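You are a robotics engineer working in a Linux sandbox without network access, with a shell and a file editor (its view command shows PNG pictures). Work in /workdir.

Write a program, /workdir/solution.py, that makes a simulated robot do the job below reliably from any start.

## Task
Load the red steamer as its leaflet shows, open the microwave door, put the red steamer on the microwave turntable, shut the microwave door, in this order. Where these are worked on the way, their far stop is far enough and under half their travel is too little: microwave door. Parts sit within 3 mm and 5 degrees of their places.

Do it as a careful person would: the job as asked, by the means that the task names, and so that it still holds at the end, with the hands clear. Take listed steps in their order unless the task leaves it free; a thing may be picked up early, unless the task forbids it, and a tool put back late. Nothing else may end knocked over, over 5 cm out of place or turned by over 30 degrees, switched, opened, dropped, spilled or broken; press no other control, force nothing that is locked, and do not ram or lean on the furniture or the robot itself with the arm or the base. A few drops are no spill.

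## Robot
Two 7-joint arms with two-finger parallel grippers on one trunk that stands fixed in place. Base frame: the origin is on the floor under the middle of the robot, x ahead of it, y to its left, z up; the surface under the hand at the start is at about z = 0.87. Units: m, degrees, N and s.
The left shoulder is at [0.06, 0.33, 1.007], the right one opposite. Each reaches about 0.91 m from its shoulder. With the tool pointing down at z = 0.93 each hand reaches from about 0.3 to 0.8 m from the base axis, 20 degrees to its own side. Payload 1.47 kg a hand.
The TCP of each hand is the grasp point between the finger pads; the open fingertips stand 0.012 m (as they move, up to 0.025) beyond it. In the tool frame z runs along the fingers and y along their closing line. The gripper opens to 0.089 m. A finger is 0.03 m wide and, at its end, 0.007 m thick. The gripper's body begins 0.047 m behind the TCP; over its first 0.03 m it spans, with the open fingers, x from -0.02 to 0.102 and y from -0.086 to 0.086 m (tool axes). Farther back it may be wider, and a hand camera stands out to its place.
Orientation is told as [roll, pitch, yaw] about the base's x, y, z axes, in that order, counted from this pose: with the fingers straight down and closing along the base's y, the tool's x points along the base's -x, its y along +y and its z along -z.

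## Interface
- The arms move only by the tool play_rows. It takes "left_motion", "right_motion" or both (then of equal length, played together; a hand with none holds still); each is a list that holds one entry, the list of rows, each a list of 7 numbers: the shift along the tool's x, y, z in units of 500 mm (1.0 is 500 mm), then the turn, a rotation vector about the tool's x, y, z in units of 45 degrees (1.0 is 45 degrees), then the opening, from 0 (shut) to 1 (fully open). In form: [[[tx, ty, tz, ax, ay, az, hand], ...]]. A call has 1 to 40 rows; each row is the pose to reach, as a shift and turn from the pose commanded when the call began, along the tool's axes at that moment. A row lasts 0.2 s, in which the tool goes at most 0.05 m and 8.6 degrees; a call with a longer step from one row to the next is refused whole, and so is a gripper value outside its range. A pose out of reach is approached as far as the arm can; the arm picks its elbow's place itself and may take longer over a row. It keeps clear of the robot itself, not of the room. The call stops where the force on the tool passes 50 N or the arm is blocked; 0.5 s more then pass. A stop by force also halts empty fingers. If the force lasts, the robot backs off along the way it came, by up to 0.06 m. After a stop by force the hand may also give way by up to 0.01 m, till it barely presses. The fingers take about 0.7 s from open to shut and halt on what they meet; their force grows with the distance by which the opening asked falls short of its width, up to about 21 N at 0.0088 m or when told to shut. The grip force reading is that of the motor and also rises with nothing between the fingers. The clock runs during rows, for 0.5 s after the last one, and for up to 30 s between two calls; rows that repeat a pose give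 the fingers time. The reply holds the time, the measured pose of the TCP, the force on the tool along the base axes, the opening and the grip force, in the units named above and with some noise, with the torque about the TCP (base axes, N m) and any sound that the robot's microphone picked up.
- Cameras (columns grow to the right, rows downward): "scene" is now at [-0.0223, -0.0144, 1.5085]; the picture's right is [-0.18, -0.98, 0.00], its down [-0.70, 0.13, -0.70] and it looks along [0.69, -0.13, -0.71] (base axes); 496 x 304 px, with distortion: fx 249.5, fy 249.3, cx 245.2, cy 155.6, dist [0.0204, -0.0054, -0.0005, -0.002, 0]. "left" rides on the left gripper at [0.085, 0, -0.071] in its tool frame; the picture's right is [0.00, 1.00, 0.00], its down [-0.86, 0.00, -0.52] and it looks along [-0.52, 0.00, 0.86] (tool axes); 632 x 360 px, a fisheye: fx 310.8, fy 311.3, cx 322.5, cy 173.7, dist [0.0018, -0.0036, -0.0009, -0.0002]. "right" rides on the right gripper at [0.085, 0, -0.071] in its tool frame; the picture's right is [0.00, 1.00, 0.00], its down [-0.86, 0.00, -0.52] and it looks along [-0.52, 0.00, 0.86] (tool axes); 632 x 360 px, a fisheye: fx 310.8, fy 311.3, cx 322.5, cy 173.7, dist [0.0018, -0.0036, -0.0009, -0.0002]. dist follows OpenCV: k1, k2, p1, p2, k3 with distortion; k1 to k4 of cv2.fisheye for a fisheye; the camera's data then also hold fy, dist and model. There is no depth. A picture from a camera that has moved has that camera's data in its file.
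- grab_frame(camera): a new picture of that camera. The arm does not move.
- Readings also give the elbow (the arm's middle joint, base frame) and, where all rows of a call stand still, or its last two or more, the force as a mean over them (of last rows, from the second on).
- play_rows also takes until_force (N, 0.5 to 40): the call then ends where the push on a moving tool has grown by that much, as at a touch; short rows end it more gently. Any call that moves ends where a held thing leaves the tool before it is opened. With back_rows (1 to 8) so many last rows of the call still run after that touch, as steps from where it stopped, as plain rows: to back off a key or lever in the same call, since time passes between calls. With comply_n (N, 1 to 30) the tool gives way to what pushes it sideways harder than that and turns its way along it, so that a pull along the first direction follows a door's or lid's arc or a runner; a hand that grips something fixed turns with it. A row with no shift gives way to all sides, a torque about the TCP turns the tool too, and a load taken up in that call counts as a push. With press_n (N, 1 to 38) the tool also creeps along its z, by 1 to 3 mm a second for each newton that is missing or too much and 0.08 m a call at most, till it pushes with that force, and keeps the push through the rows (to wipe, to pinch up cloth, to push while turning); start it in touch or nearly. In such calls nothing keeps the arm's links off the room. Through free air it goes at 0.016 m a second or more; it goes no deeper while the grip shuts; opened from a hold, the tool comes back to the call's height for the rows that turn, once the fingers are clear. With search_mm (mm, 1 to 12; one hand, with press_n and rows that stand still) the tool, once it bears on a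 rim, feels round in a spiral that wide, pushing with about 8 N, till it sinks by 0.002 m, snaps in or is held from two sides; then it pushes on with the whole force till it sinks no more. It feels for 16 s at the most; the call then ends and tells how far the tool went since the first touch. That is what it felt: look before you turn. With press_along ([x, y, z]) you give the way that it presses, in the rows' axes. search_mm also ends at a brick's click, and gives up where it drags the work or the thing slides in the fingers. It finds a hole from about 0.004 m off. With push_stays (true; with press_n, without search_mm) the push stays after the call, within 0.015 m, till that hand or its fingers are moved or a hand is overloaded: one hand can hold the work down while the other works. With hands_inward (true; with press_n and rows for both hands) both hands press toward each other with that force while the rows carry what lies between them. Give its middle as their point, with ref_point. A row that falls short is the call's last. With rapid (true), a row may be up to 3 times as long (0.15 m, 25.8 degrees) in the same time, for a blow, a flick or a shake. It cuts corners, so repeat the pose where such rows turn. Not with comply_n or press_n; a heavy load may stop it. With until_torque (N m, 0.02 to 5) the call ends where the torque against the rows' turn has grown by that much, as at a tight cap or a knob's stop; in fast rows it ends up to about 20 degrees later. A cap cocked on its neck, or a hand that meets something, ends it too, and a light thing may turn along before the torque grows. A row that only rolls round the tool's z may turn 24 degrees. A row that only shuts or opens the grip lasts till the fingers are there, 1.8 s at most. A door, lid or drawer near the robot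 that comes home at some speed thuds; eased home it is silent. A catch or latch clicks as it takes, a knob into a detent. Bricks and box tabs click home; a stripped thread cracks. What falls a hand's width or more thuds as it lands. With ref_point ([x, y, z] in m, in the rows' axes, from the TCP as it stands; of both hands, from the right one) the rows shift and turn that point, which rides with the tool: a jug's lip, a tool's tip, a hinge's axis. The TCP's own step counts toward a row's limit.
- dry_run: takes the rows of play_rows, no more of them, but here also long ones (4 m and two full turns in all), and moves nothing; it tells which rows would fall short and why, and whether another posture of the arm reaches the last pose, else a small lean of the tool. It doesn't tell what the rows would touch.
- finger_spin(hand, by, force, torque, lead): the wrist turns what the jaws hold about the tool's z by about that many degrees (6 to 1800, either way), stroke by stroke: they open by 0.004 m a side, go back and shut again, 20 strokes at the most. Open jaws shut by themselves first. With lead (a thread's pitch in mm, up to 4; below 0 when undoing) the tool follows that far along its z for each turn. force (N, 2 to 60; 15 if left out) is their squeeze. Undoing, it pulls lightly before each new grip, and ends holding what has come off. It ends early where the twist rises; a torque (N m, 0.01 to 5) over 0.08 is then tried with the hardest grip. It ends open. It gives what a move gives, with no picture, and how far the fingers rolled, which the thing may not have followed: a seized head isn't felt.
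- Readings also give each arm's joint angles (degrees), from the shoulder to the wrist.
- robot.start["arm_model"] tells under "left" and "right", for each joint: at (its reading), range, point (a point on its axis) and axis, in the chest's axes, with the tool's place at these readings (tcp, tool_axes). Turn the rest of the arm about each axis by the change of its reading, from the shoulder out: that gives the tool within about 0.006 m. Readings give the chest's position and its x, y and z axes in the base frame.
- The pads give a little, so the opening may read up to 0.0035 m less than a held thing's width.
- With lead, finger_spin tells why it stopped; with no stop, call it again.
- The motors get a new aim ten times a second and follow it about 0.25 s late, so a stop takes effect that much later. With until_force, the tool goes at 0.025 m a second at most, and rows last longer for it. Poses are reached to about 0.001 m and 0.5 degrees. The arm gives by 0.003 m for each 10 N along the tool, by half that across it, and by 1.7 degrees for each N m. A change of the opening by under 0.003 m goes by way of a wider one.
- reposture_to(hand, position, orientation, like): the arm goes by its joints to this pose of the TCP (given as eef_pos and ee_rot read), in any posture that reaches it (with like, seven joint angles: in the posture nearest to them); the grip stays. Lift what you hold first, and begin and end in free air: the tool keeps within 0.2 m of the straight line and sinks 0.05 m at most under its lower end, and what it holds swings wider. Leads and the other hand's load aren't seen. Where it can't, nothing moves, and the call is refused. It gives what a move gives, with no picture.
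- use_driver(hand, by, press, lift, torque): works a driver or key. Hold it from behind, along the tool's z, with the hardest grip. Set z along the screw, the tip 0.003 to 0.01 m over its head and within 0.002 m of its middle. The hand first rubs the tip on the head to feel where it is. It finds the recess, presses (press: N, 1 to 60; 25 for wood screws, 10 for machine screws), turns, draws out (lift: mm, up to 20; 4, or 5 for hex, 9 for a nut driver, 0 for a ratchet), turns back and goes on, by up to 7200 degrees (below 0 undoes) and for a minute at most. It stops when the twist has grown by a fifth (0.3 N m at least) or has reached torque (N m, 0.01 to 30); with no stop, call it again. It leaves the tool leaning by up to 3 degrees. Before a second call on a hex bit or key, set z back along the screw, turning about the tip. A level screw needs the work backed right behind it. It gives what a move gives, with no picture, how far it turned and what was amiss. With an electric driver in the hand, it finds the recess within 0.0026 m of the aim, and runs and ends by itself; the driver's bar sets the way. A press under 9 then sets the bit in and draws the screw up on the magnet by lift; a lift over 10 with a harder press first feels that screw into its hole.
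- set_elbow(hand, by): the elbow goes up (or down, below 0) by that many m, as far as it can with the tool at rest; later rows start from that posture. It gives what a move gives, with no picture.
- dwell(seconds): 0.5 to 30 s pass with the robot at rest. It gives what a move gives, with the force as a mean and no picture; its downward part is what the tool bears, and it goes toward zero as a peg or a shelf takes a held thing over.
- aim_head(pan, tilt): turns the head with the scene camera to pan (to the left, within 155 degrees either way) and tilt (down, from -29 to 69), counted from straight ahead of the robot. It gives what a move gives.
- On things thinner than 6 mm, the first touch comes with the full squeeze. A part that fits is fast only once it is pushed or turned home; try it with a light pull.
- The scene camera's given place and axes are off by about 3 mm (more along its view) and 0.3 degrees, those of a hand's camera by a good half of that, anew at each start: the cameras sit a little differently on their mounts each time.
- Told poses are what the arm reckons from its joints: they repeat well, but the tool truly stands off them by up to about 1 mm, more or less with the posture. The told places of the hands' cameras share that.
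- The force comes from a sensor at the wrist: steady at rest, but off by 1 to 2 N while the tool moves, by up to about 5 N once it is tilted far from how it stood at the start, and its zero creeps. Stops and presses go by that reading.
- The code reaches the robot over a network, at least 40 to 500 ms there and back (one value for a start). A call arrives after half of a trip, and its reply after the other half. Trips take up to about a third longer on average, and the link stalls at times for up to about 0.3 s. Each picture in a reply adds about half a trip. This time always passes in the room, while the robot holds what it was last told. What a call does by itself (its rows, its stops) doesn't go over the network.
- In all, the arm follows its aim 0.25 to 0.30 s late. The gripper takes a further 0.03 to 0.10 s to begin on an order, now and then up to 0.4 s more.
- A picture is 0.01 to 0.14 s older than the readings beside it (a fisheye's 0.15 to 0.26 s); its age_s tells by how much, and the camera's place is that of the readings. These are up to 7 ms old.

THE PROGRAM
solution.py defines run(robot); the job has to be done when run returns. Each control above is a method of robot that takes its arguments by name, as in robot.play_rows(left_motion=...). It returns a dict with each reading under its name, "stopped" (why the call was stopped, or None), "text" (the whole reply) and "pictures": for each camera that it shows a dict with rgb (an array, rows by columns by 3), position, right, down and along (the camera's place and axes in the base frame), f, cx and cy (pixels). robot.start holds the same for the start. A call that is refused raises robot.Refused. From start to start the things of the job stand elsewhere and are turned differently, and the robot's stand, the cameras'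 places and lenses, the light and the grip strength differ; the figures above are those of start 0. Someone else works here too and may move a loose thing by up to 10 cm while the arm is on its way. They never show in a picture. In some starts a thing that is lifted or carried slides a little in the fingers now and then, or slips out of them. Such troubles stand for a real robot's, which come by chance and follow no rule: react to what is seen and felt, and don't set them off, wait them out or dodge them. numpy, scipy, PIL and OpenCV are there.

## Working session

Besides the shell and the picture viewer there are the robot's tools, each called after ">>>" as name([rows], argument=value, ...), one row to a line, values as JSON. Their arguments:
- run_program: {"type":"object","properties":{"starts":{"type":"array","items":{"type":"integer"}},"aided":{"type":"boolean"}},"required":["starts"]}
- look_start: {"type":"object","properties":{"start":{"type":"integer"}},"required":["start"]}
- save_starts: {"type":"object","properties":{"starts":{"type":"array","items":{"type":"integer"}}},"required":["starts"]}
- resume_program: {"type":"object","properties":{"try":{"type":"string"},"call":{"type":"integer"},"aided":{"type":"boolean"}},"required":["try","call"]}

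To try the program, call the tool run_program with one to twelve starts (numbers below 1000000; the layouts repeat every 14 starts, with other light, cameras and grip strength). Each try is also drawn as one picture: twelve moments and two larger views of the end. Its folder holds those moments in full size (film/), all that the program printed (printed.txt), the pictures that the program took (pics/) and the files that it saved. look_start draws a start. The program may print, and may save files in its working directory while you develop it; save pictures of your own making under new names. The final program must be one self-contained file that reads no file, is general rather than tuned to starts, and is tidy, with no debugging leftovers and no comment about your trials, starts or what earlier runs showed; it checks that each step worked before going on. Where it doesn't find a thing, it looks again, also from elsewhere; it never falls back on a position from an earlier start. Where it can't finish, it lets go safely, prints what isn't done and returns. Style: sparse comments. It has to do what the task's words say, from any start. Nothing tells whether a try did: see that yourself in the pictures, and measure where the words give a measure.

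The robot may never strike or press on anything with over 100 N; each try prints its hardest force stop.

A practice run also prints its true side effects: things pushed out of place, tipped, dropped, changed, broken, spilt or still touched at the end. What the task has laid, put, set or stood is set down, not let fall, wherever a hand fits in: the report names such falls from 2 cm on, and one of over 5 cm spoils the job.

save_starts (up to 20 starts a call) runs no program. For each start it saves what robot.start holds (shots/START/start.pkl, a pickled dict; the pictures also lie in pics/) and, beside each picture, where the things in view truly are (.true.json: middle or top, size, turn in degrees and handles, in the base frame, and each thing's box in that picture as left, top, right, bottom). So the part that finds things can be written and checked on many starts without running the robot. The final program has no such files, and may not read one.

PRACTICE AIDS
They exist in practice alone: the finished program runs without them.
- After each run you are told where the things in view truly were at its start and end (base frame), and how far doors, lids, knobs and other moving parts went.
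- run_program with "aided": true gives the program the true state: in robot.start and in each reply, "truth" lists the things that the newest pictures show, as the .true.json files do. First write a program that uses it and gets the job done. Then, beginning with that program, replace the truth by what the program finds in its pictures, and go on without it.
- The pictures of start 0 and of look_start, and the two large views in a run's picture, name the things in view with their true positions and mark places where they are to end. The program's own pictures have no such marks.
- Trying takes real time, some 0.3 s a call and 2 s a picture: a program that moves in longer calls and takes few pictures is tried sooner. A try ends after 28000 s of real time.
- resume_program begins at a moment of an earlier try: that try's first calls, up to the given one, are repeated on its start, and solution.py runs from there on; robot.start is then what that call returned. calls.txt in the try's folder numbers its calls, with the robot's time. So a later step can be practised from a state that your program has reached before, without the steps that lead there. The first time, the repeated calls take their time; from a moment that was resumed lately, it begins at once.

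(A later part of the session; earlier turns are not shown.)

View /tmp/all.png

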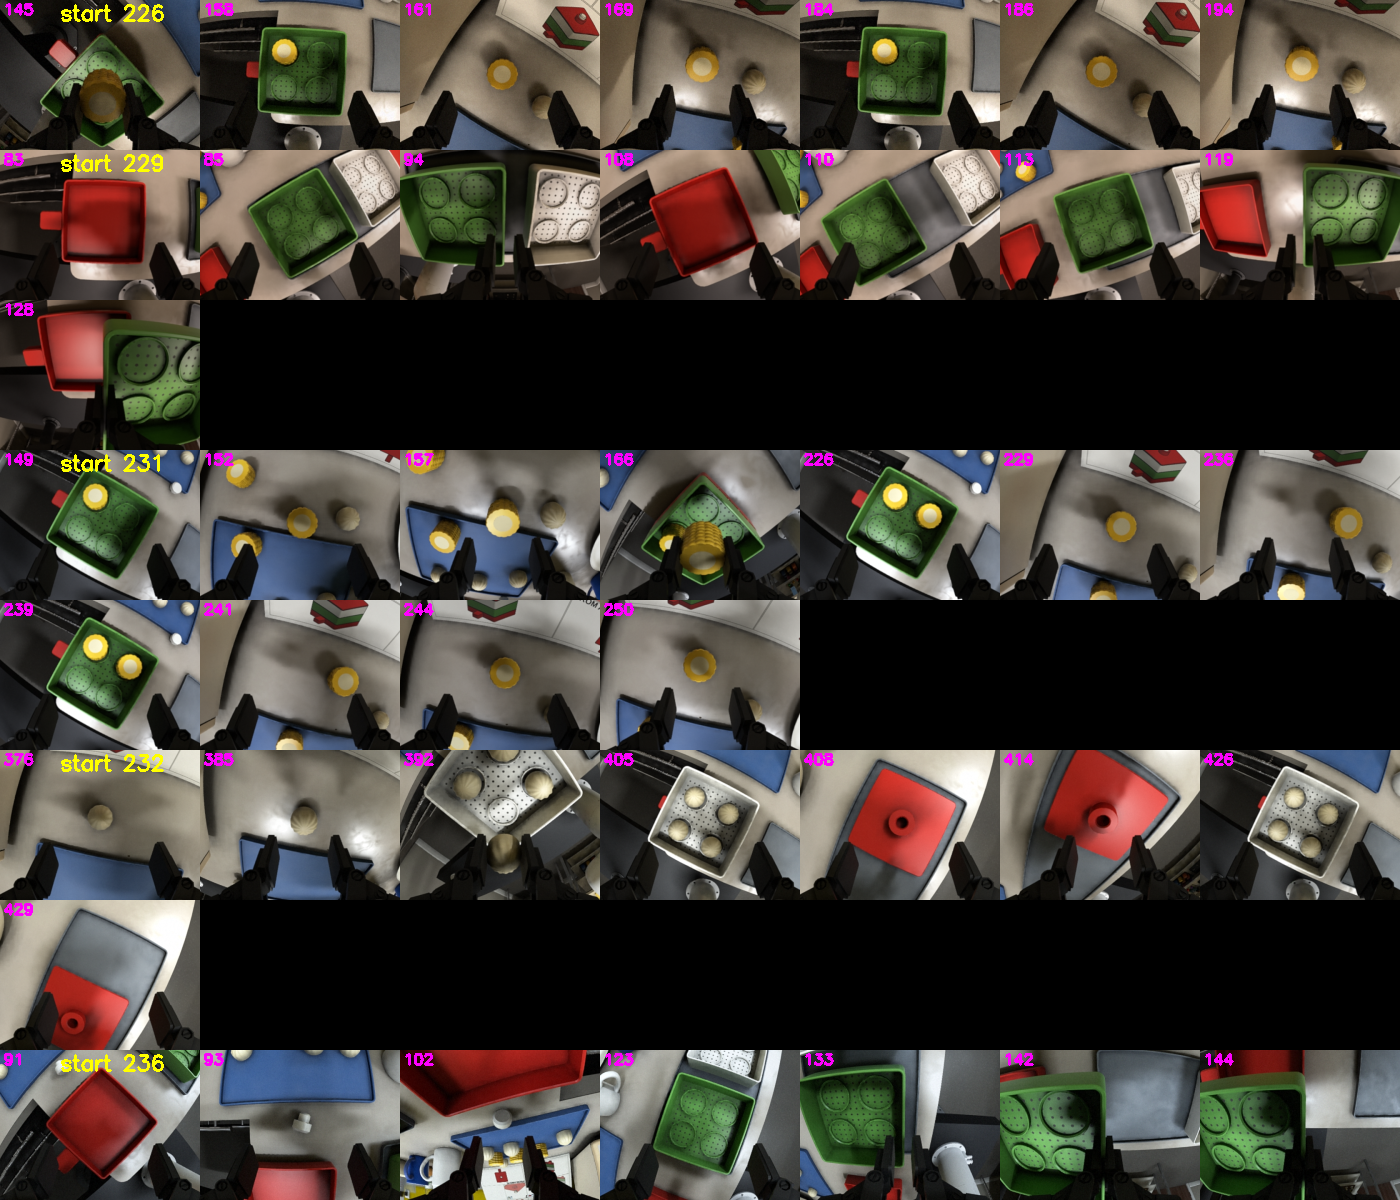

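>>> run_program(starts=[234,235,237,238,239,240,241,242,245,247,248,249])

```text
start 234: the program ran to its end; ended at 1029 s after 586 calls; force stops 0; side effects: none; picture: runs/060_start234/film.png
truly, at the start (base frame, m): red steamer middle [0.355, -0.295, 0.885], turned -3.0 degrees; green steamer basket middle [0.391, -0.502, 0.899], turned -92.0 degrees; corn piece middle [0.559, -0.124, 0.886], turned 126.0 degrees; corn piece middle [0.767, -0.254, 0.886], turned -126.0 degrees; corn piece middle [0.544, -0.368, 0.89], turned 156.0 degrees; corn piece middle [0.665, -0.367, 0.89], turned -90.0 degrees; white steamer basket middle [0.386, -0.672, 0.899], turned -92.0 degrees; dumpling middle [0.605, -0.184, 0.889], turned -90.0 degrees; dumpling middle [0.605, -0.245, 0.889], turned -90.0 degrees; dumpling middle [0.605, -0.306, 0.889], turned -90.0 degrees; dumpling middle [0.605, -0.367, 0.889], turned -90.0 degrees; red steamer lid middle [0.381, -0.842, 0.888], turned -92.0 degrees; white vent plug middle [0.535, -0.206, 0.887], turned -29.0 degrees; microwave door middle [0.688, 0.204, 1.039], turned to 0.0 degrees (shut 0.0, open 100.0); power level key middle [0.665, -0.03, 1.096], slid to -0.0 (shut 0.0, open 0.001); one key middle [0.665, -0.016, 1.076], slid to -0.0 (shut 0.0, open 0.001)
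truly, at the end (base frame, m): red steamer middle [0.818, 0.201, 0.963], turned -66.0 degrees; green steamer basket middle [0.838, 0.208, 0.997], turned 24.0 degrees; corn piece middle [0.795, 0.225, 0.998], turned -61.0 degrees; corn piece middle [0.855, 0.252, 0.998], turned 165.0 degrees; corn piece middle [0.881, 0.19, 0.998], turned 69.0 degrees; white steamer basket middle [0.839, 0.208, 1.041], turned 114.0 degrees; dumpling middle [0.856, 0.251, 1.041], turned -36.0 degrees; dumpling middle [0.796, 0.225, 1.041], turned 56.0 degrees; dumpling middle [0.882, 0.19, 1.041], turned 23.0 degrees; white vent plug middle [0.839, 0.208, 1.089], turned 85.0 degrees; microwave door middle [0.688, 0.204, 1.039], turned to 0.0 degrees (shut 0.0, open 100.0); long steamer tray middle [0.386, -0.672, 0.876], turned -92.0 degrees; mug middle [0.595, -0.63, 0.917], turned 160.0 degrees; mug middle [0.58, -0.49, 0.917], turned -125.0 degrees
truly, parts that move: microwave door turns from 0 (shut) to 100 (open) degrees: 0 at the start, 0 to 98.4 on the way, 0 at the end; power level key slides from 0 (shut) to 1 (open) mm: -0 at the start, -0 to -0 on the way, -0 at the end; one key slides from 0 (shut) to 1 (open) mm: -0 at the start, -0 to -0 on the way, -0 at the end; reheat key slides from 0 (shut) to 1 (open) mm: -0 at the start, -0 to -0 on the way, -0 at the end; hot drink key slides from 0 (shut) to 1 (open) mm: -0 at the start, -0 to -0 on the way, -0 at the end; seven key slides from 0 (shut) to 1 (open) mm: -0 at the start, -0 to -0 on the way, -0 at the end; eight key slides from 0 (shut) to 1 (open) mm: -0 at the start, -0 to -0 on the way, -0 at the end; ready meal key slides from 0 (shut) to 1 (open) mm: -0 at the start, -0 to -0 on the way, -0 at the end
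Done.

start 235: the program ran to its end; ended at 972 s after 521 calls; force stops 0; side effects: none; picture: runs/060_start235/film.png
truly, at the start (base frame, m): red steamer middle [0.328, -0.375, 0.885], turned -101.0 degrees; green steamer basket middle [0.311, -0.569, 0.899], turned -86.0 degrees; corn piece middle [0.569, -0.172, 0.886], turned 159.0 degrees; corn piece middle [0.631, -0.22, 0.89], turned 6.0 degrees; corn piece middle [0.756, -0.309, 0.886], turned -92.0 degrees; corn piece middle [0.615, -0.417, 0.89], turned -90.0 degrees; white steamer basket middle [0.323, -0.738, 0.899], turned -86.0 degrees; dumpling middle [0.505, -0.257, 0.889], turned 162.0 degrees; dumpling middle [0.613, -0.306, 0.889], turned -119.0 degrees; dumpling middle [0.513, -0.36, 0.889], turned -30.0 degrees; dumpling middle [0.555, -0.416, 0.889], turned -90.0 degrees; red steamer lid middle [0.335, -0.908, 0.888], turned -86.0 degrees; white vent plug middle [0.723, -0.453, 0.883], turned 70.0 degrees; microwave door middle [0.638, 0.154, 1.039], turned to 0.0 degrees (shut 0.0, open 100.0); power level key middle [0.615, -0.08, 1.096], slid to -0.0 (shut 0.0, open 0.001); one key middle [0.615, -0.066, 1.076], slid to -0.0 (shut 0.0, open 0.001)
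truly, at the end (base frame, m): red steamer middle [0.773, 0.147, 0.963], turned -67.0 degrees; green steamer basket middle [0.793, 0.156, 0.997], turned 113.0 degrees; corn piece middle [0.811, 0.2, 0.998], turned -119.0 degrees; corn piece middle [0.837, 0.138, 0.998], turned -150.0 degrees; corn piece middle [0.775, 0.112, 0.998], turned -22.0 degrees; white steamer basket middle [0.793, 0.156, 1.041], turned 113.0 degrees; dumpling middle [0.775, 0.114, 1.041], turned -146.0 degrees; dumpling middle [0.751, 0.174, 1.041], turned 39.0 degrees; dumpling middle [0.81, 0.2, 1.041], turned 38.0 degrees; dumpling middle [0.837, 0.14, 1.041], turned 22.0 degrees; white vent plug middle [0.793, 0.157, 1.089], turned -163.0 degrees; microwave door middle [0.638, 0.154, 1.039], turned to 0.0 degrees (shut 0.0, open 100.0); long steamer tray middle [0.323, -0.738, 0.876], turned -86.0 degrees; mug middle [0.53, -0.54, 0.917], turned -125.0 degrees; mug middle [0.545, -0.68, 0.917], turned 160.0 degrees
truly, parts that move: microwave door turns from 0 (shut) to 100 (open) degrees: 0 at the start, 0 to 99.6 on the way, 0 at the end; power level key slides from 0 (shut) to 1 (open) mm: -0 at the start, -0 to -0 on the way, -0 at the end; one key slides from 0 (shut) to 1 (open) mm: -0 at the start, -0 to -0 on the way, -0 at the end; reheat key slides from 0 (shut) to 1 (open) mm: -0 at the start, -0 to -0 on the way, -0 at the end; hot drink key slides from 0 (shut) to 1 (open) mm: -0 at the start, -0 to -0 on the way, -0 at the end; four key slides from 0 (shut) to 1 (open) mm: -0 at the start, -0 to -0 on the way, -0 at the end; seven key slides from 0 (shut) to 1 (open) mm: -0 at the start, -0 to -0 on the way, -0 at the end; eight key slides from 0 (shut) to 1 (open) mm: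 -0 at the start, -0 to -0 on the way, -0 at the end
Done.

start 237: the program ran to its end; ended at 949 s after 508 calls; force stops 0; side effects: none; picture: runs/060_start237/film.png
truly, at the start (base frame, m): red steamer middle [0.315, -0.273, 0.885], turned -75.0 degrees; green steamer basket middle [0.323, -0.488, 0.899], turned -93.0 degrees; corn piece middle [0.714, -0.168, 0.886], turned -38.0 degrees; corn piece middle [0.595, -0.183, 0.89], turned -39.0 degrees; corn piece middle [0.615, -0.256, 0.89], turned -90.0 degrees; corn piece middle [0.615, -0.317, 0.89], turned -90.0 degrees; white steamer basket middle [0.313, -0.658, 0.899], turned -93.0 degrees; dumpling middle [0.509, -0.186, 0.889], turned 114.0 degrees; dumpling middle [0.738, -0.369, 0.885], turned 132.0 degrees; dumpling middle [0.765, -0.241, 0.885], turned 123.0 degrees; dumpling middle [0.555, -0.317, 0.889], turned -90.0 degrees; red steamer lid middle [0.302, -0.828, 0.888], turned -93.0 degrees; white vent plug middle [0.527, -0.256, 0.887], turned -101.0 degrees; microwave door middle [0.638, 0.254, 1.039], turned to 0.0 degrees (shut 0.0, open 100.0); reheat key middle [0.614, -0.017, 1.094], slid to -0.0 (shut 0.0, open 0.001); power level key middle [0.615, 0.02, 1.096], slid to -0.0 (shut 0.0, open 0.001)
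truly, at the end (base frame, m): red steamer middle [0.771, 0.247, 0.963], turned -65.0 degrees; green steamer basket middle [0.791, 0.257, 0.997], turned 25.0 degrees; white steamer basket middle [0.791, 0.258, 1.041], turned 115.0 degrees; red steamer lid middle [0.792, 0.257, 1.074], turned 115.0 degrees; white vent plug middle [0.792, 0.257, 1.089], turned 29.0 degrees; microwave door middle [0.638, 0.254, 1.039], turned to 0.0 degrees (shut 0.0, open 100.0); microwave turntable top [0.792, 0.257, 0.948], turned -90.0 degrees; long steamer tray middle [0.313, -0.658, 0.876], turned -93.0 degrees; mug middle [0.545, -0.58, 0.917], turned 160.0 degrees; mug middle [0.53, -0.44, 0.917], turned -125.0 degrees; cereal bowl middle [0.565, -0.75, 0.904], turned -90.0 degrees
truly, parts that move: microwave door turns from 0 (shut) to 100 (open) degrees: 0 at the start, 0 to 99.1 on the way, 0 at the end; reheat key slides from 0 (shut) to 1 (open) mm: -0 at the start, -0 to -0 on the way, -0 at the end; power level key slides from 0 (shut) to 1 (open) mm: -0 at the start, -0 to -0 on the way, -0 at the end; hot drink key slides from 0 (shut) to 1 (open) mm: -0 at the start, -0 to -0 on the way, -0 at the end; one key slides from 0 (shut) to 1 (open) mm: -0 at the start, -0 to -0 on the way, -0 at the end; four key slides from 0 (shut) to 1 (open) mm: -0 at the start, -0 to -0 on the way, -0 at the end; nine key slides from 0 (shut) to 1 (open) mm: -0 at the start, -0 to -0 on the way, -0 at the end; six key slides from 0 (shut) to 1 (open) mm: -0 at the start, -0 to -0 on the way, -0 at the end
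Done.

start 238: the program ran to its end; ended at 1060 s after 544 calls; force stops 0; side effects: none; picture: runs/060_start238/film.png
truly, at the start (base frame, m): red steamer middle [0.321, -0.358, 0.885], turned 101.0 degrees; green steamer basket middle [0.296, -0.562, 0.899], turned -87.0 degrees; corn piece middle [0.527, -0.173, 0.886], turned 15.0 degrees; corn piece middle [0.74, -0.422, 0.886], turned 59.0 degrees; corn piece middle [0.615, -0.356, 0.89], turned -90.0 degrees; corn piece middle [0.593, -0.422, 0.89], turned 123.0 degrees; white steamer basket middle [0.313, -0.725, 0.899], turned -180.0 degrees; dumpling middle [0.623, -0.231, 0.889], turned 147.0 degrees; dumpling middle [0.514, -0.25, 0.889], turned -25.0 degrees; dumpling middle [0.555, -0.356, 0.889], turned -90.0 degrees; dumpling middle [0.527, -0.414, 0.889], turned -109.0 degrees; red steamer lid middle [0.314, -0.902, 0.888], turned -87.0 degrees; white vent plug middle [0.501, -0.311, 0.887], turned 140.0 degrees; microwave door middle [0.638, 0.154, 1.039], turned to 0.0 degrees (shut 0.0, open 100.0); power level key middle [0.615, -0.08, 1.096], slid to -0.0 (shut 0.0, open 0.001); one key middle [0.615, -0.066, 1.076], slid to -0.0 (shut 0.0, open 0.001)
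truly, at the end (base frame, m): red steamer middle [0.772, 0.147, 0.963], turned -68.0 degrees; green steamer basket middle [0.791, 0.156, 0.997], turned 112.0 degrees; corn piece middle [0.75, 0.173, 0.999], turned -172.0 degrees; corn piece middle [0.809, 0.198, 0.998], turned 141.0 degrees; corn piece middle [0.772, 0.112, 0.998], turned -22.0 degrees; corn piece middle [0.835, 0.139, 0.998], turned -110.0 degrees; white steamer basket middle [0.79, 0.156, 1.041], turned 22.0 degrees; dumpling middle [0.809, 0.2, 1.041], turned -161.0 degrees; dumpling middle [0.773, 0.113, 1.041], turned 28.0 degrees; dumpling middle [0.749, 0.174, 1.041], turned 68.0 degrees; dumpling middle [0.834, 0.139, 1.041], turned 4.0 degrees; white vent plug middle [0.792, 0.155, 1.089], turned -106.0 degrees; microwave door middle [0.638, 0.154, 1.039], turned to 0.0 degrees (shut 0.0, open 100.0); long steamer tray middle [0.305, -0.732, 0.876], turned -87.0 degrees; mug middle [0.53, -0.54, 0.917], turned -125.0 degrees; mug middle [0.545, -0.68, 0.917], turned 160.0 degrees
truly, parts that move: microwave door turns from 0 (shut) to 100 (open) degrees: 0 at the start, 0 to 99.1 on the way, 0 at the end; power level key slides from 0 (shut) to 1 (open) mm: -0 at the start, -0 to -0 on the way, -0 at the end; one key slides from 0 (shut) to 1 (open) mm: -0 at the start, -0 to -0 on the way, -0 at the end; reheat key slides from 0 (shut) to 1 (open) mm: -0 at the start, -0 to -0 on the way, -0 at the end; hot drink key slides from 0 (shut) to 1 (open) mm: -0 at the start, -0 to -0 on the way, -0 at the end; four key slides from 0 (shut) to 1 (open) mm: -0 at the start, -0 to -0 on the way, -0 at the end; eight key slides from 0 (shut) to 1 (open) mm: -0 at the start, -0 to -0 on the way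, -0 at the end; seven key slides from 0 (shut) to 1 (open) mm: -0 at the start, -0 to -0 on the way, -0 at the end
Done.

start 239: the program ran to its end; ended at 1077 s after 554 calls; force stops 0; side effects: none; picture: runs/060_start239/film.png
truly, at the start (base frame, m): red steamer middle [0.343, -0.339, 0.885], turned -88.0 degrees; green steamer basket middle [0.347, -0.526, 0.899], turned -92.0 degrees; corn piece middle [0.489, -0.245, 0.89], turned 23.0 degrees; corn piece middle [0.625, -0.258, 0.89], turned -32.0 degrees; corn piece middle [0.624, -0.381, 0.89], turned -40.0 degrees; corn piece middle [0.668, -0.476, 0.886], turned -90.0 degrees; white steamer basket middle [0.342, -0.696, 0.899], turned -92.0 degrees; dumpling middle [0.555, -0.234, 0.889], turned -90.0 degrees; dumpling middle [0.555, -0.295, 0.889], turned -90.0 degrees; dumpling middle [0.734, -0.308, 0.885], turned -170.0 degrees; dumpling middle [0.555, -0.417, 0.889], turned -90.0 degrees; red steamer lid middle [0.337, -0.866, 0.888], turned -92.0 degrees; white vent plug middle [0.485, -0.314, 0.887], turned 17.0 degrees; microwave door middle [0.638, 0.154, 1.039], turned to 0.0 degrees (shut 0.0, open 100.0); one key middle [0.615, -0.066, 1.076], slid to -0.0 (shut 0.0, open 0.001); power level key middle [0.615, -0.08, 1.096], slid to -0.0 (shut 0.0, open 0.001)
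truly, at the end (base frame, m): red steamer middle [0.773, 0.149, 0.963], turned -67.0 degrees; green steamer basket middle [0.792, 0.158, 0.997], turned 23.0 degrees; corn piece middle [0.773, 0.114, 0.998], turned 76.0 degrees; corn piece middle [0.81, 0.202, 0.998], turned 35.0 degrees; corn piece middle [0.835, 0.14, 0.998], turned 118.0 degrees; corn piece middle [0.75, 0.175, 0.999], turned 124.0 degrees; white steamer basket middle [0.791, 0.158, 1.041], turned 113.0 degrees; dumpling middle [0.835, 0.14, 1.041], turned 53.0 degrees; dumpling middle [0.748, 0.176, 1.041], turned 67.0 degrees; dumpling middle [0.809, 0.202, 1.041], turned -102.0 degrees; dumpling middle [0.774, 0.114, 1.041], turned -68.0 degrees; white vent plug middle [0.791, 0.158, 1.089], turned 128.0 degrees; microwave door middle [0.638, 0.154, 1.039], turned to 0.0 degrees (shut 0.0, open 100.0); long steamer tray middle [0.342, -0.696, 0.876], turned -92.0 degrees; mug middle [0.53, -0.54, 0.917], turned -125.0 degrees; mug middle [0.545, -0.68, 0.917], turned 160.0 degrees
truly, parts that move: microwave door turns from 0 (shut) to 100 (open) degrees: 0 at the start, 0 to 99.5 on the way, 0 at the end; one key slides from 0 (shut) to 1 (open) mm: -0 at the start, -0 to -0 on the way, -0 at the end; power level key slides from 0 (shut) to 1 (open) mm: -0 at the start, -0 to -0 on the way, -0 at the end; reheat key slides from 0 (shut) to 1 (open) mm: -0 at the start, -0 to -0 on the way, -0 at the end; hot drink key slides from 0 (shut) to 1 (open) mm: -0 at the start, -0 to -0 on the way, -0 at the end; four key slides from 0 (shut) to 1 (open) mm: -0 at the start, -0 to -0 on the way, -0 at the end; eight key slides from 0 (shut) to 1 (open) mm: -0 at the start, -0 to -0 on the way,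 -0 at the end; seven key slides from 0 (shut) to 1 (open) mm: -0 at the start, -0 to -0 on the way, -0 at the end
Done.

start 240: the program ran to its end; ended at 948 s after 511 calls; force stops 0; side effects: none; picture: runs/060_start240/film.png
truly, at the start (base frame, m): red steamer middle [0.347, -0.366, 0.885], turned -93.0 degrees; green steamer basket middle [0.368, -0.577, 0.899], turned 89.0 degrees; corn piece middle [0.737, -0.47, 0.886], turned -96.0 degrees; corn piece middle [0.748, -0.238, 0.886], turned -134.0 degrees; corn piece middle [0.615, -0.356, 0.89], turned -90.0 degrees; corn piece middle [0.615, -0.417, 0.89], turned -90.0 degrees; white steamer basket middle [0.347, -0.731, 0.899], turned -91.0 degrees; dumpling middle [0.527, -0.239, 0.889], turned 55.0 degrees; dumpling middle [0.739, -0.321, 0.885], turned -131.0 degrees; dumpling middle [0.555, -0.356, 0.889], turned -90.0 degrees; dumpling middle [0.555, -0.417, 0.889], turned -90.0 degrees; red steamer lid middle [0.345, -0.901, 0.888], turned -91.0 degrees; white vent plug middle [0.489, -0.177, 0.883], turned 132.0 degrees; microwave door middle [0.638, 0.154, 1.039], turned to 0.0 degrees (shut 0.0, open 100.0); one key middle [0.615, -0.066, 1.076], slid to -0.0 (shut 0.0, open 0.001); power level key middle [0.615, -0.08, 1.096], slid to -0.0 (shut 0.0, open 0.001)
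truly, at the end (base frame, m): red steamer middle [0.773, 0.147, 0.963], turned -67.0 degrees; green steamer basket middle [0.793, 0.156, 0.997], turned -157.0 degrees; corn piece middle [0.75, 0.174, 0.998], turned 76.0 degrees; corn piece middle [0.776, 0.113, 0.998], turned -23.0 degrees; corn piece middle [0.836, 0.138, 0.998], turned 127.0 degrees; white steamer basket middle [0.794, 0.155, 1.041], turned 112.0 degrees; dumpling middle [0.812, 0.199, 1.041], turned 104.0 degrees; dumpling middle [0.751, 0.173, 1.041], turned 82.0 degrees; dumpling middle [0.837, 0.137, 1.041], turned 17.0 degrees; white vent plug middle [0.794, 0.155, 1.089], turned -146.0 degrees; microwave door middle [0.638, 0.154, 1.039], turned to 0.0 degrees (shut 0.0, open 100.0); long steamer tray middle [0.347, -0.731, 0.876], turned -91.0 degrees; mug middle [0.53, -0.54, 0.917], turned -125.0 degrees; mug middle [0.545, -0.68, 0.917], turned 160.0 degrees
truly, parts that move: microwave door turns from 0 (shut) to 100 (open) degrees: 0 at the start, 0 to 99.3 on the way, 0 at the end; one key slides from 0 (shut) to 1 (open) mm: -0 at the start, -0 to -0 on the way, -0 at the end; power level key slides from 0 (shut) to 1 (open) mm: -0 at the start, -0 to -0 on the way, -0 at the end; reheat key slides from 0 (shut) to 1 (open) mm: -0 at the start, -0 to -0 on the way, -0 at the end; hot drink key slides from 0 (shut) to 1 (open) mm: -0 at the start, -0 to -0 on the way, -0 at the end; four key slides from 0 (shut) to 1 (open) mm: -0 at the start, -0 to -0 on the way, -0 at the end; eight key slides from 0 (shut) to 1 (open) mm: -0 at the start, -0 to -0 on the way, -0 at the end; seven key slides from 0 (shut) to 1 (open) mm: -0 at the start, -0 to -0 on the way, -0 at the end
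Done.

start 241: the program ran to its end; ended at 1178 s after 554 calls; force stops 0; side effects: none; picture: runs/060_start241/film.png
truly, at the start (base frame, m): red steamer middle [0.298, -0.242, 0.885], turned -90.0 degrees; green steamer basket middle [0.314, -0.483, 0.899], turned -90.0 degrees; corn piece middle [0.611, -0.126, 0.89], turned -94.0 degrees; corn piece middle [0.607, -0.187, 0.89], turned -94.0 degrees; corn piece middle [0.543, -0.209, 0.89], turned -110.0 degrees; corn piece middle [0.702, -0.366, 0.886], turned -165.0 degrees; white steamer basket middle [0.315, -0.653, 0.899], turned -90.0 degrees; dumpling middle [0.551, -0.122, 0.889], turned -94.0 degrees; dumpling middle [0.726, -0.266, 0.885], turned -170.0 degrees; dumpling middle [0.701, -0.167, 0.885], turned 106.0 degrees; dumpling middle [0.601, -0.297, 0.889], turned -41.0 degrees; red steamer lid middle [0.316, -0.823, 0.888], turned -90.0 degrees; white vent plug middle [0.476, -0.112, 0.887], turned 168.0 degrees; microwave door middle [0.638, 0.254, 1.039], turned to 0.0 degrees (shut 0.0, open 100.0); power level key middle [0.615, 0.02, 1.096], slid to -0.0 (shut 0.0, open 0.001); one key middle [0.615, 0.034, 1.076], slid to -0.0 (shut 0.0, open 0.001)
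truly, at the end (base frame, m): red steamer middle [0.773, 0.249, 0.963], turned -67.0 degrees; green steamer basket middle [0.793, 0.258, 0.997], turned 23.0 degrees; white steamer basket middle [0.793, 0.258, 1.041], turned 113.0 degrees; red steamer lid middle [0.794, 0.258, 1.074], turned 113.0 degrees; white vent plug middle [0.794, 0.258, 1.089], turned -79.0 degrees; microwave door middle [0.638, 0.254, 1.039], turned to 0.0 degrees (shut 0.0, open 100.0); microwave turntable top [0.792, 0.257, 0.948], turned -90.0 degrees; long steamer tray middle [0.315, -0.653, 0.876], turned -90.0 degrees; mug middle [0.545, -0.58, 0.917], turned 160.0 degrees; mug middle [0.53, -0.44, 0.917], turned -125.0 degrees; cereal bowl middle [0.565, -0.75, 0.904], turned -90.0 degrees
truly, parts that move: microwave door turns from 0 (shut) to 100 (open) degrees: 0 at the start, 0 to 99.5 on the way, 0 at the end; power level key slides from 0 (shut) to 1 (open) mm: -0 at the start, -0 to -0 on the way, -0 at the end; one key slides from 0 (shut) to 1 (open) mm: -0 at the start, -0 to -0 on the way, -0 at the end; reheat key slides from 0 (shut) to 1 (open) mm: -0 at the start, -0 to -0 on the way, -0 at the end; hot drink key slides from 0 (shut) to 1 (open) mm: -0 at the start, -0 to -0 on the way, -0 at the end; four key slides from 0 (shut) to 1 (open) mm: -0 at the start, -0 to -0 on the way, -0 at the end; nine key slides from 0 (shut) to 1 (open) mm: -0 at the start, -0 to -0 on the way, -0 at the end; eight key slides from 0 (shut) to 1 (open) mm: -0 at the start, -0 to -0 on the way, -0 at the end
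Done.

start 242: the program ran to its end; ended at 1123 s after 548 calls; force stops 0; side effects: none; picture: runs/060_start242/film.png
truly, at the start (base frame, m): red steamer middle [0.297, -0.345, 0.885], turned -88.0 degrees; green steamer basket middle [0.299, -0.535, 0.899], turned -89.0 degrees; corn piece middle [0.724, -0.371, 0.886], turned -103.0 degrees; corn piece middle [0.613, -0.294, 0.89], turned -90.0 degrees; corn piece middle [0.738, -0.226, 0.886], turned 54.0 degrees; corn piece middle [0.493, -0.43, 0.89], turned 78.0 degrees; white steamer basket middle [0.302, -0.705, 0.899], turned -89.0 degrees; dumpling middle [0.553, -0.233, 0.889], turned -90.0 degrees; dumpling middle [0.553, -0.294, 0.889], turned -90.0 degrees; dumpling middle [0.737, -0.459, 0.885], turned 115.0 degrees; dumpling middle [0.553, -0.416, 0.889], turned -90.0 degrees; red steamer lid middle [0.304, -0.875, 0.888], turned -89.0 degrees; white vent plug middle [0.536, -0.341, 0.887], turned -90.0 degrees; microwave door middle [0.638, 0.154, 1.039], turned to 0.0 degrees (shut 0.0, open 100.0); one key middle [0.615, -0.066, 1.076], slid to -0.0 (shut 0.0, open 0.001); power level key middle [0.615, -0.08, 1.096], slid to -0.0 (shut 0.0, open 0.001)
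truly, at the end (base frame, m): red steamer middle [0.771, 0.144, 0.963], turned -66.0 degrees; green steamer basket middle [0.791, 0.153, 0.997], turned 24.0 degrees; corn piece middle [0.808, 0.197, 0.998], turned -34.0 degrees; corn piece middle [0.749, 0.17, 0.998], turned 69.0 degrees; corn piece middle [0.835, 0.136, 0.998], turned 118.0 degrees; white steamer basket middle [0.792, 0.154, 1.041], turned 114.0 degrees; dumpling middle [0.809, 0.198, 1.041], turned -36.0 degrees; dumpling middle [0.749, 0.171, 1.041], turned 24.0 degrees; dumpling middle [0.776, 0.11, 1.041], turned -71.0 degrees; dumpling middle [0.836, 0.137, 1.041], turned 24.0 degrees; white vent plug middle [0.792, 0.154, 1.089], turned 24.0 degrees; microwave door middle [0.638, 0.154, 1.039], turned to 0.0 degrees (shut 0.0, open 100.0); long steamer tray middle [0.302, -0.705, 0.876], turned -89.0 degrees; mug middle [0.53, -0.54, 0.917], turned -125.0 degrees; mug middle [0.545, -0.68, 0.917], turned 160.0 degrees
truly, parts that move: microwave door turns from 0 (shut) to 100 (open) degrees: 0 at the start, 0 to 99.5 on the way, 0 at the end; one key slides from 0 (shut) to 1 (open) mm: -0 at the start, -0 to -0 on the way, -0 at the end; power level key slides from 0 (shut) to 1 (open) mm: -0 at the start, -0 to -0 on the way, -0 at the end; reheat key slides from 0 (shut) to 1 (open) mm: -0 at the start, -0 to -0 on the way, -0 at the end; hot drink key slides from 0 (shut) to 1 (open) mm: -0 at the start, -0 to -0 on the way, -0 at the end; four key slides from 0 (shut) to 1 (open) mm: -0 at the start, -0 to -0 on the way, -0 at the end; eight key slides from 0 (shut) to 1 (open) mm: -0 at the start, -0 to -0 on the way, -0 at the end; seven key slides from 0 (shut) to 1 (open) mm: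 -0 at the start, -0 to -0 on the way, -0 at the end
Done.

start 245: the program ran to its end; ended at 1106 s after 595 calls; force stops 0; side effects: none; picture: runs/060_start245/film.png
truly, at the start (base frame, m): red steamer middle [0.355, -0.241, 0.885], turned -91.0 degrees; green steamer basket middle [0.363, -0.424, 0.899], turned -89.0 degrees; corn piece middle [0.732, -0.201, 0.886], turned 77.0 degrees; corn piece middle [0.681, -0.125, 0.89], turned -165.0 degrees; corn piece middle [0.792, -0.087, 0.886], turned -46.0 degrees; corn piece middle [0.742, -0.33, 0.886], turned -175.0 degrees; white steamer basket middle [0.367, -0.594, 0.899], turned -89.0 degrees; dumpling middle [0.56, -0.103, 0.889], turned 66.0 degrees; dumpling middle [0.751, -0.269, 0.885], turned 106.0 degrees; dumpling middle [0.571, -0.192, 0.889], turned 50.0 degrees; dumpling middle [0.605, -0.267, 0.889], turned -90.0 degrees; red steamer lid middle [0.371, -0.764, 0.888], turned -89.0 degrees; white vent plug middle [0.5, -0.266, 0.883], turned 63.0 degrees; microwave door middle [0.688, 0.304, 1.039], turned to 0.0 degrees (shut 0.0, open 100.0); power level key middle [0.665, 0.07, 1.096], slid to -0.0 (shut 0.0, open 0.001); reheat key middle [0.664, 0.033, 1.094], slid to -0.0 (shut 0.0, open 0.001)
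truly, at the end (base frame, m): red steamer middle [0.823, 0.297, 0.963], turned -67.0 degrees; green steamer basket middle [0.842, 0.306, 0.997], turned 23.0 degrees; white steamer basket middle [0.841, 0.306, 1.041], turned 113.0 degrees; red steamer lid middle [0.842, 0.307, 1.074], turned 113.0 degrees; white vent plug middle [0.842, 0.307, 1.089], turned -169.0 degrees; microwave door middle [0.688, 0.304, 1.039], turned to 0.0 degrees (shut 0.0, open 100.0); microwave turntable top [0.842, 0.307, 0.948], turned -90.0 degrees; long steamer tray middle [0.367, -0.594, 0.876], turned -89.0 degrees; mug middle [0.595, -0.53, 0.917], turned 160.0 degrees; cereal bowl middle [0.615, -0.7, 0.904], turned -90.0 degrees; mug middle [0.58, -0.39, 0.917], turned -125.0 degrees
truly, parts that move: microwave door turns from 0 (shut) to 100 (open) degrees: 0 at the start, 0 to 99.6 on the way, 0 at the end; power level key slides from 0 (shut) to 1 (open) mm: -0 at the start, -0 to -0 on the way, -0 at the end; reheat key slides from 0 (shut) to 1 (open) mm: -0 at the start, -0 to -0 on the way, -0 at the end; hot drink key slides from 0 (shut) to 1 (open) mm: -0 at the start, -0 to -0 on the way, -0 at the end; three key slides from 0 (shut) to 1 (open) mm: -0 at the start, -0 to -0 on the way, -0 at the end; one key slides from 0 (shut) to 1 (open) mm: -0 at the start, -0 to -0 on the way, -0 at the end; four key slides from 0 (shut) to 1 (open) mm: -0 at the start, -0 to -0 on the way, -0 at the end; nine key slides from 0 (shut) to 1 (open) mm: -0 at the start, -0 to -0 on the way, -0 at the end
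Done.

start 247: the program ran to its end; ended at 1027 s after 541 calls; force stops 0; side effects: none; picture: runs/060_start247/film.png
truly, at the start (base frame, m): red steamer middle [0.343, -0.473, 0.885], turned -93.0 degrees; green steamer basket middle [0.319, -0.698, 0.899], turned -90.0 degrees; corn piece middle [0.717, -0.414, 0.886], turned 164.0 degrees; corn piece middle [0.615, -0.447, 0.89], turned 141.0 degrees; corn piece middle [0.745, -0.545, 0.886], turned 56.0 degrees; corn piece middle [0.615, -0.517, 0.89], turned -90.0 degrees; white steamer basket middle [0.317, -0.868, 0.899], turned -90.0 degrees; dumpling middle [0.751, -0.318, 0.885], turned 41.0 degrees; dumpling middle [0.555, -0.394, 0.889], turned -90.0 degrees; dumpling middle [0.555, -0.455, 0.889], turned -90.0 degrees; dumpling middle [0.555, -0.516, 0.889], turned -90.0 degrees; red steamer lid middle [0.316, -1.038, 0.888], turned -90.0 degrees; white vent plug middle [0.546, -0.332, 0.887], turned -169.0 degrees; microwave door middle [0.638, 0.054, 1.039], turned to 0.0 degrees (shut 0.0, open 100.0); microwave turntable top [0.792, 0.057, 0.948], turned -90.0 degrees; reheat key middle [0.614, -0.217, 1.094], slid to -0.0 (shut 0.0, open 0.001)
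truly, at the end (base frame, m): red steamer middle [0.774, 0.051, 0.963], turned -67.0 degrees; green steamer basket middle [0.794, 0.06, 0.997], turned 113.0 degrees; corn piece middle [0.75, 0.077, 0.998], turned -36.0 degrees; corn piece middle [0.776, 0.016, 0.998], turned -136.0 degrees; corn piece middle [0.811, 0.104, 0.999], turned 139.0 degrees; corn piece middle [0.838, 0.042, 0.998], turned 68.0 degrees; white steamer basket middle [0.794, 0.059, 1.041], turned 113.0 degrees; dumpling middle [0.751, 0.076, 1.041], turned 68.0 degrees; dumpling middle [0.777, 0.015, 1.041], turned 9.0 degrees; dumpling middle [0.812, 0.102, 1.041], turned -9.0 degrees; white vent plug middle [0.794, 0.058, 1.089], turned -72.0 degrees; microwave door middle [0.638, 0.054, 1.039], turned to 0.0 degrees (shut 0.0, open 100.0); microwave turntable top [0.792, 0.057, 0.948], turned -90.0 degrees; mug middle [0.53, -0.64, 0.917], turned -125.0 degrees; mug middle [0.545, -0.78, 0.917], turned 160.0 degrees; long steamer tray middle [0.317, -0.868, 0.876], turned -90.0 degrees
truly, parts that move: microwave door turns from 0 (shut) to 100 (open) degrees: 0 at the start, 0 to 98.6 on the way, 0 at the end; reheat key slides from 0 (shut) to 1 (open) mm: -0 at the start, -0 to -0 on the way, -0 at the end; hot drink key slides from 0 (shut) to 1 (open) mm: -0 at the start, -0 to -0 on the way, -0 at the end; one key slides from 0 (shut) to 1 (open) mm: -0 at the start, -0 to -0 on the way, -0 at the end; seven key slides from 0 (shut) to 1 (open) mm: -0 at the start, -0 to -0 on the way, -0 at the end; oats key slides from 0 (shut) to 1 (open) mm: -0 at the start, -0 to -0 on the way, -0 at the end; keep warm key slides from 0 (shut) to 1 (open) mm: -0 at the start, -0 to -0 on the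 way, -0 at the end; stop key slides from 0 (shut) to 1 (open) mm: -0 at the start, -0 to -0 on the way, -0 at the end
Done.

start 248: the program ran to its end; ended at 1161 s after 578 calls; force stops 0; side effects: none; picture: runs/060_start248/film.png
truly, at the start (base frame, m): red steamer middle [0.355, -0.295, 0.885], turned -3.0 degrees; green steamer basket middle [0.391, -0.502, 0.899], turned -92.0 degrees; corn piece middle [0.559, -0.124, 0.886], turned 126.0 degrees; corn piece middle [0.767, -0.254, 0.886], turned -126.0 degrees; corn piece middle [0.544, -0.368, 0.89], turned 156.0 degrees; corn piece middle [0.665, -0.367, 0.89], turned -90.0 degrees; white steamer basket middle [0.386, -0.672, 0.899], turned -92.0 degrees; dumpling middle [0.605, -0.184, 0.889], turned -90.0 degrees; dumpling middle [0.605, -0.245, 0.889], turned -90.0 degrees; dumpling middle [0.605, -0.306, 0.889], turned -90.0 degrees; dumpling middle [0.605, -0.367, 0.889], turned -90.0 degrees; red steamer lid middle [0.381, -0.842, 0.888], turned -92.0 degrees; white vent plug middle [0.535, -0.206, 0.887], turned -29.0 degrees; microwave door middle [0.688, 0.204, 1.039], turned to 0.0 degrees (shut 0.0, open 100.0); microwave turntable top [0.842, 0.207, 0.948], turned -90.0 degrees; reheat key middle [0.664, -0.067, 1.094], slid to -0.0 (shut 0.0, open 0.001)
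truly, at the end (base frame, m): red steamer middle [0.822, 0.198, 0.963], turned -67.0 degrees; green steamer basket middle [0.841, 0.207, 0.997], turned 24.0 degrees; corn piece middle [0.797, 0.224, 0.998], turned -62.0 degrees; corn piece middle [0.885, 0.19, 0.998], turned 75.0 degrees; corn piece middle [0.824, 0.164, 0.998], turned -21.0 degrees; white steamer basket middle [0.84, 0.208, 1.041], turned 114.0 degrees; dumpling middle [0.823, 0.163, 1.041], turned -36.0 degrees; dumpling middle [0.857, 0.251, 1.041], turned -36.0 degrees; dumpling middle [0.796, 0.224, 1.041], turned 24.0 degrees; dumpling middle [0.884, 0.19, 1.041], turned 24.0 degrees; red steamer lid middle [0.84, 0.207, 1.074], turned 114.0 degrees; white vent plug middle [0.84, 0.207, 1.089], turned 84.0 degrees; microwave door middle [0.688, 0.204, 1.039], turned to 0.0 degrees (shut 0.0, open 100.0); microwave turntable top [0.842, 0.207, 0.948], turned -90.0 degrees; long steamer tray middle [0.386, -0.672, 0.876], turned -92.0 degrees; mug middle [0.595, -0.63, 0.917], turned 160.0 degrees
truly, parts that move: microwave door turns from 0 (shut) to 100 (open) degrees: 0 at the start, 0 to 99.5 on the way, 0 at the end; reheat key slides from 0 (shut) to 1 (open) mm: -0 at the start, -0 to -0 on the way, -0 at the end; hot drink key slides from 0 (shut) to 1 (open) mm: -0 at the start, -0 to -0 on the way, -0 at the end; one key slides from 0 (shut) to 1 (open) mm: -0 at the start, -0 to -0 on the way, -0 at the end; eight key slides from 0 (shut) to 1 (open) mm: -0 at the start, -0 to -0 on the way, -0 at the end; oats key slides from 0 (shut) to 1 (open) mm: -0 at the start, -0 to -0 on the way, -0 at the end; baked potato key slides from 0 (shut) to 1 (open) mm: -0 at the start, -0 to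 -0 on the way, -0 at the end; steam veg key slides from 0 (shut) to 1 (open) mm: -0 at the start, -0 to -0 on the way, -0 at the end
Done.

start 249: the program ran to its end; ended at 1037 s after 530 calls; force stops 0; side effects: none; picture: runs/060_start249/film.png
truly, at the start (base frame, m): red steamer middle [0.328, -0.375, 0.885], turned -101.0 degrees; green steamer basket middle [0.311, -0.569, 0.899], turned -86.0 degrees; corn piece middle [0.569, -0.172, 0.886], turned 159.0 degrees; corn piece middle [0.631, -0.22, 0.89], turned 6.0 degrees; corn piece middle [0.756, -0.31, 0.886], turned -92.0 degrees; corn piece middle [0.615, -0.417, 0.89], turned -90.0 degrees; white steamer basket middle [0.323, -0.738, 0.899], turned -86.0 degrees; dumpling middle [0.505, -0.257, 0.889], turned 162.0 degrees; dumpling middle [0.613, -0.306, 0.889], turned -119.0 degrees; dumpling middle [0.513, -0.36, 0.889], turned -30.0 degrees; dumpling middle [0.555, -0.417, 0.889], turned -90.0 degrees; red steamer lid middle [0.334, -0.908, 0.888], turned -86.0 degrees; white vent plug middle [0.723, -0.453, 0.883], turned 70.0 degrees; microwave door middle [0.638, 0.154, 1.039], turned to 0.0 degrees (shut 0.0, open 100.0); microwave turntable top [0.792, 0.157, 0.948], turned -90.0 degrees; one key middle [0.615, -0.066, 1.076], slid to -0.0 (shut 0.0, open 0.001)
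truly, at the end (base frame, m): red steamer middle [0.774, 0.147, 0.963], turned -67.0 degrees; green steamer basket middle [0.794, 0.155, 0.997], turned 113.0 degrees; corn piece middle [0.777, 0.114, 0.998], turned 61.0 degrees; corn piece middle [0.837, 0.138, 0.998], turned 67.0 degrees; white steamer basket middle [0.794, 0.155, 1.041], turned 113.0 degrees; dumpling middle [0.777, 0.111, 1.041], turned -145.0 degrees; dumpling middle [0.751, 0.172, 1.041], turned 39.0 degrees; dumpling middle [0.812, 0.198, 1.041], turned 38.0 degrees; dumpling middle [0.837, 0.137, 1.041], turned 23.0 degrees; white vent plug middle [0.794, 0.155, 1.089], turned -163.0 degrees; microwave door middle [0.638, 0.154, 1.039], turned to 0.0 degrees (shut 0.0, open 100.0); microwave turntable top [0.792, 0.157, 0.948], turned -90.0 degrees; long steamer tray middle [0.323, -0.738, 0.876], turned -86.0 degrees; mug middle [0.53, -0.54, 0.917], turned -125.0 degrees; mug middle [0.545, -0.68, 0.917], turned 160.0 degrees
truly, parts that move: microwave door turns from 0 (shut) to 100 (open) degrees: 0 at the start, 0 to 99.4 on the way, 0 at the end; one key slides from 0 (shut) to 1 (open) mm: -0 at the start, -0 to -0 on the way, -0 at the end; reheat key slides from 0 (shut) to 1 (open) mm: -0 at the start, -0 to -0 on the way, -0 at the end; hot drink key slides from 0 (shut) to 1 (open) mm: -0 at the start, -0 to -0 on the way, -0 at the end; eight key slides from 0 (shut) to 1 (open) mm: -0 at the start, -0 to -0 on the way, -0 at the end; oats key slides from 0 (shut) to 1 (open) mm: -0 at the start, -0 to -0 on the way, -0 at the end; steam veg key slides from 0 (shut) to 1 (open) mm: -0 at the start, -0 to -0 on the way, -0 at the end; melt key slides from 0 (shut) to 1 (open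) mm: -0 at the start, -0 to -0 on the way, -0 at the end
Done.
```

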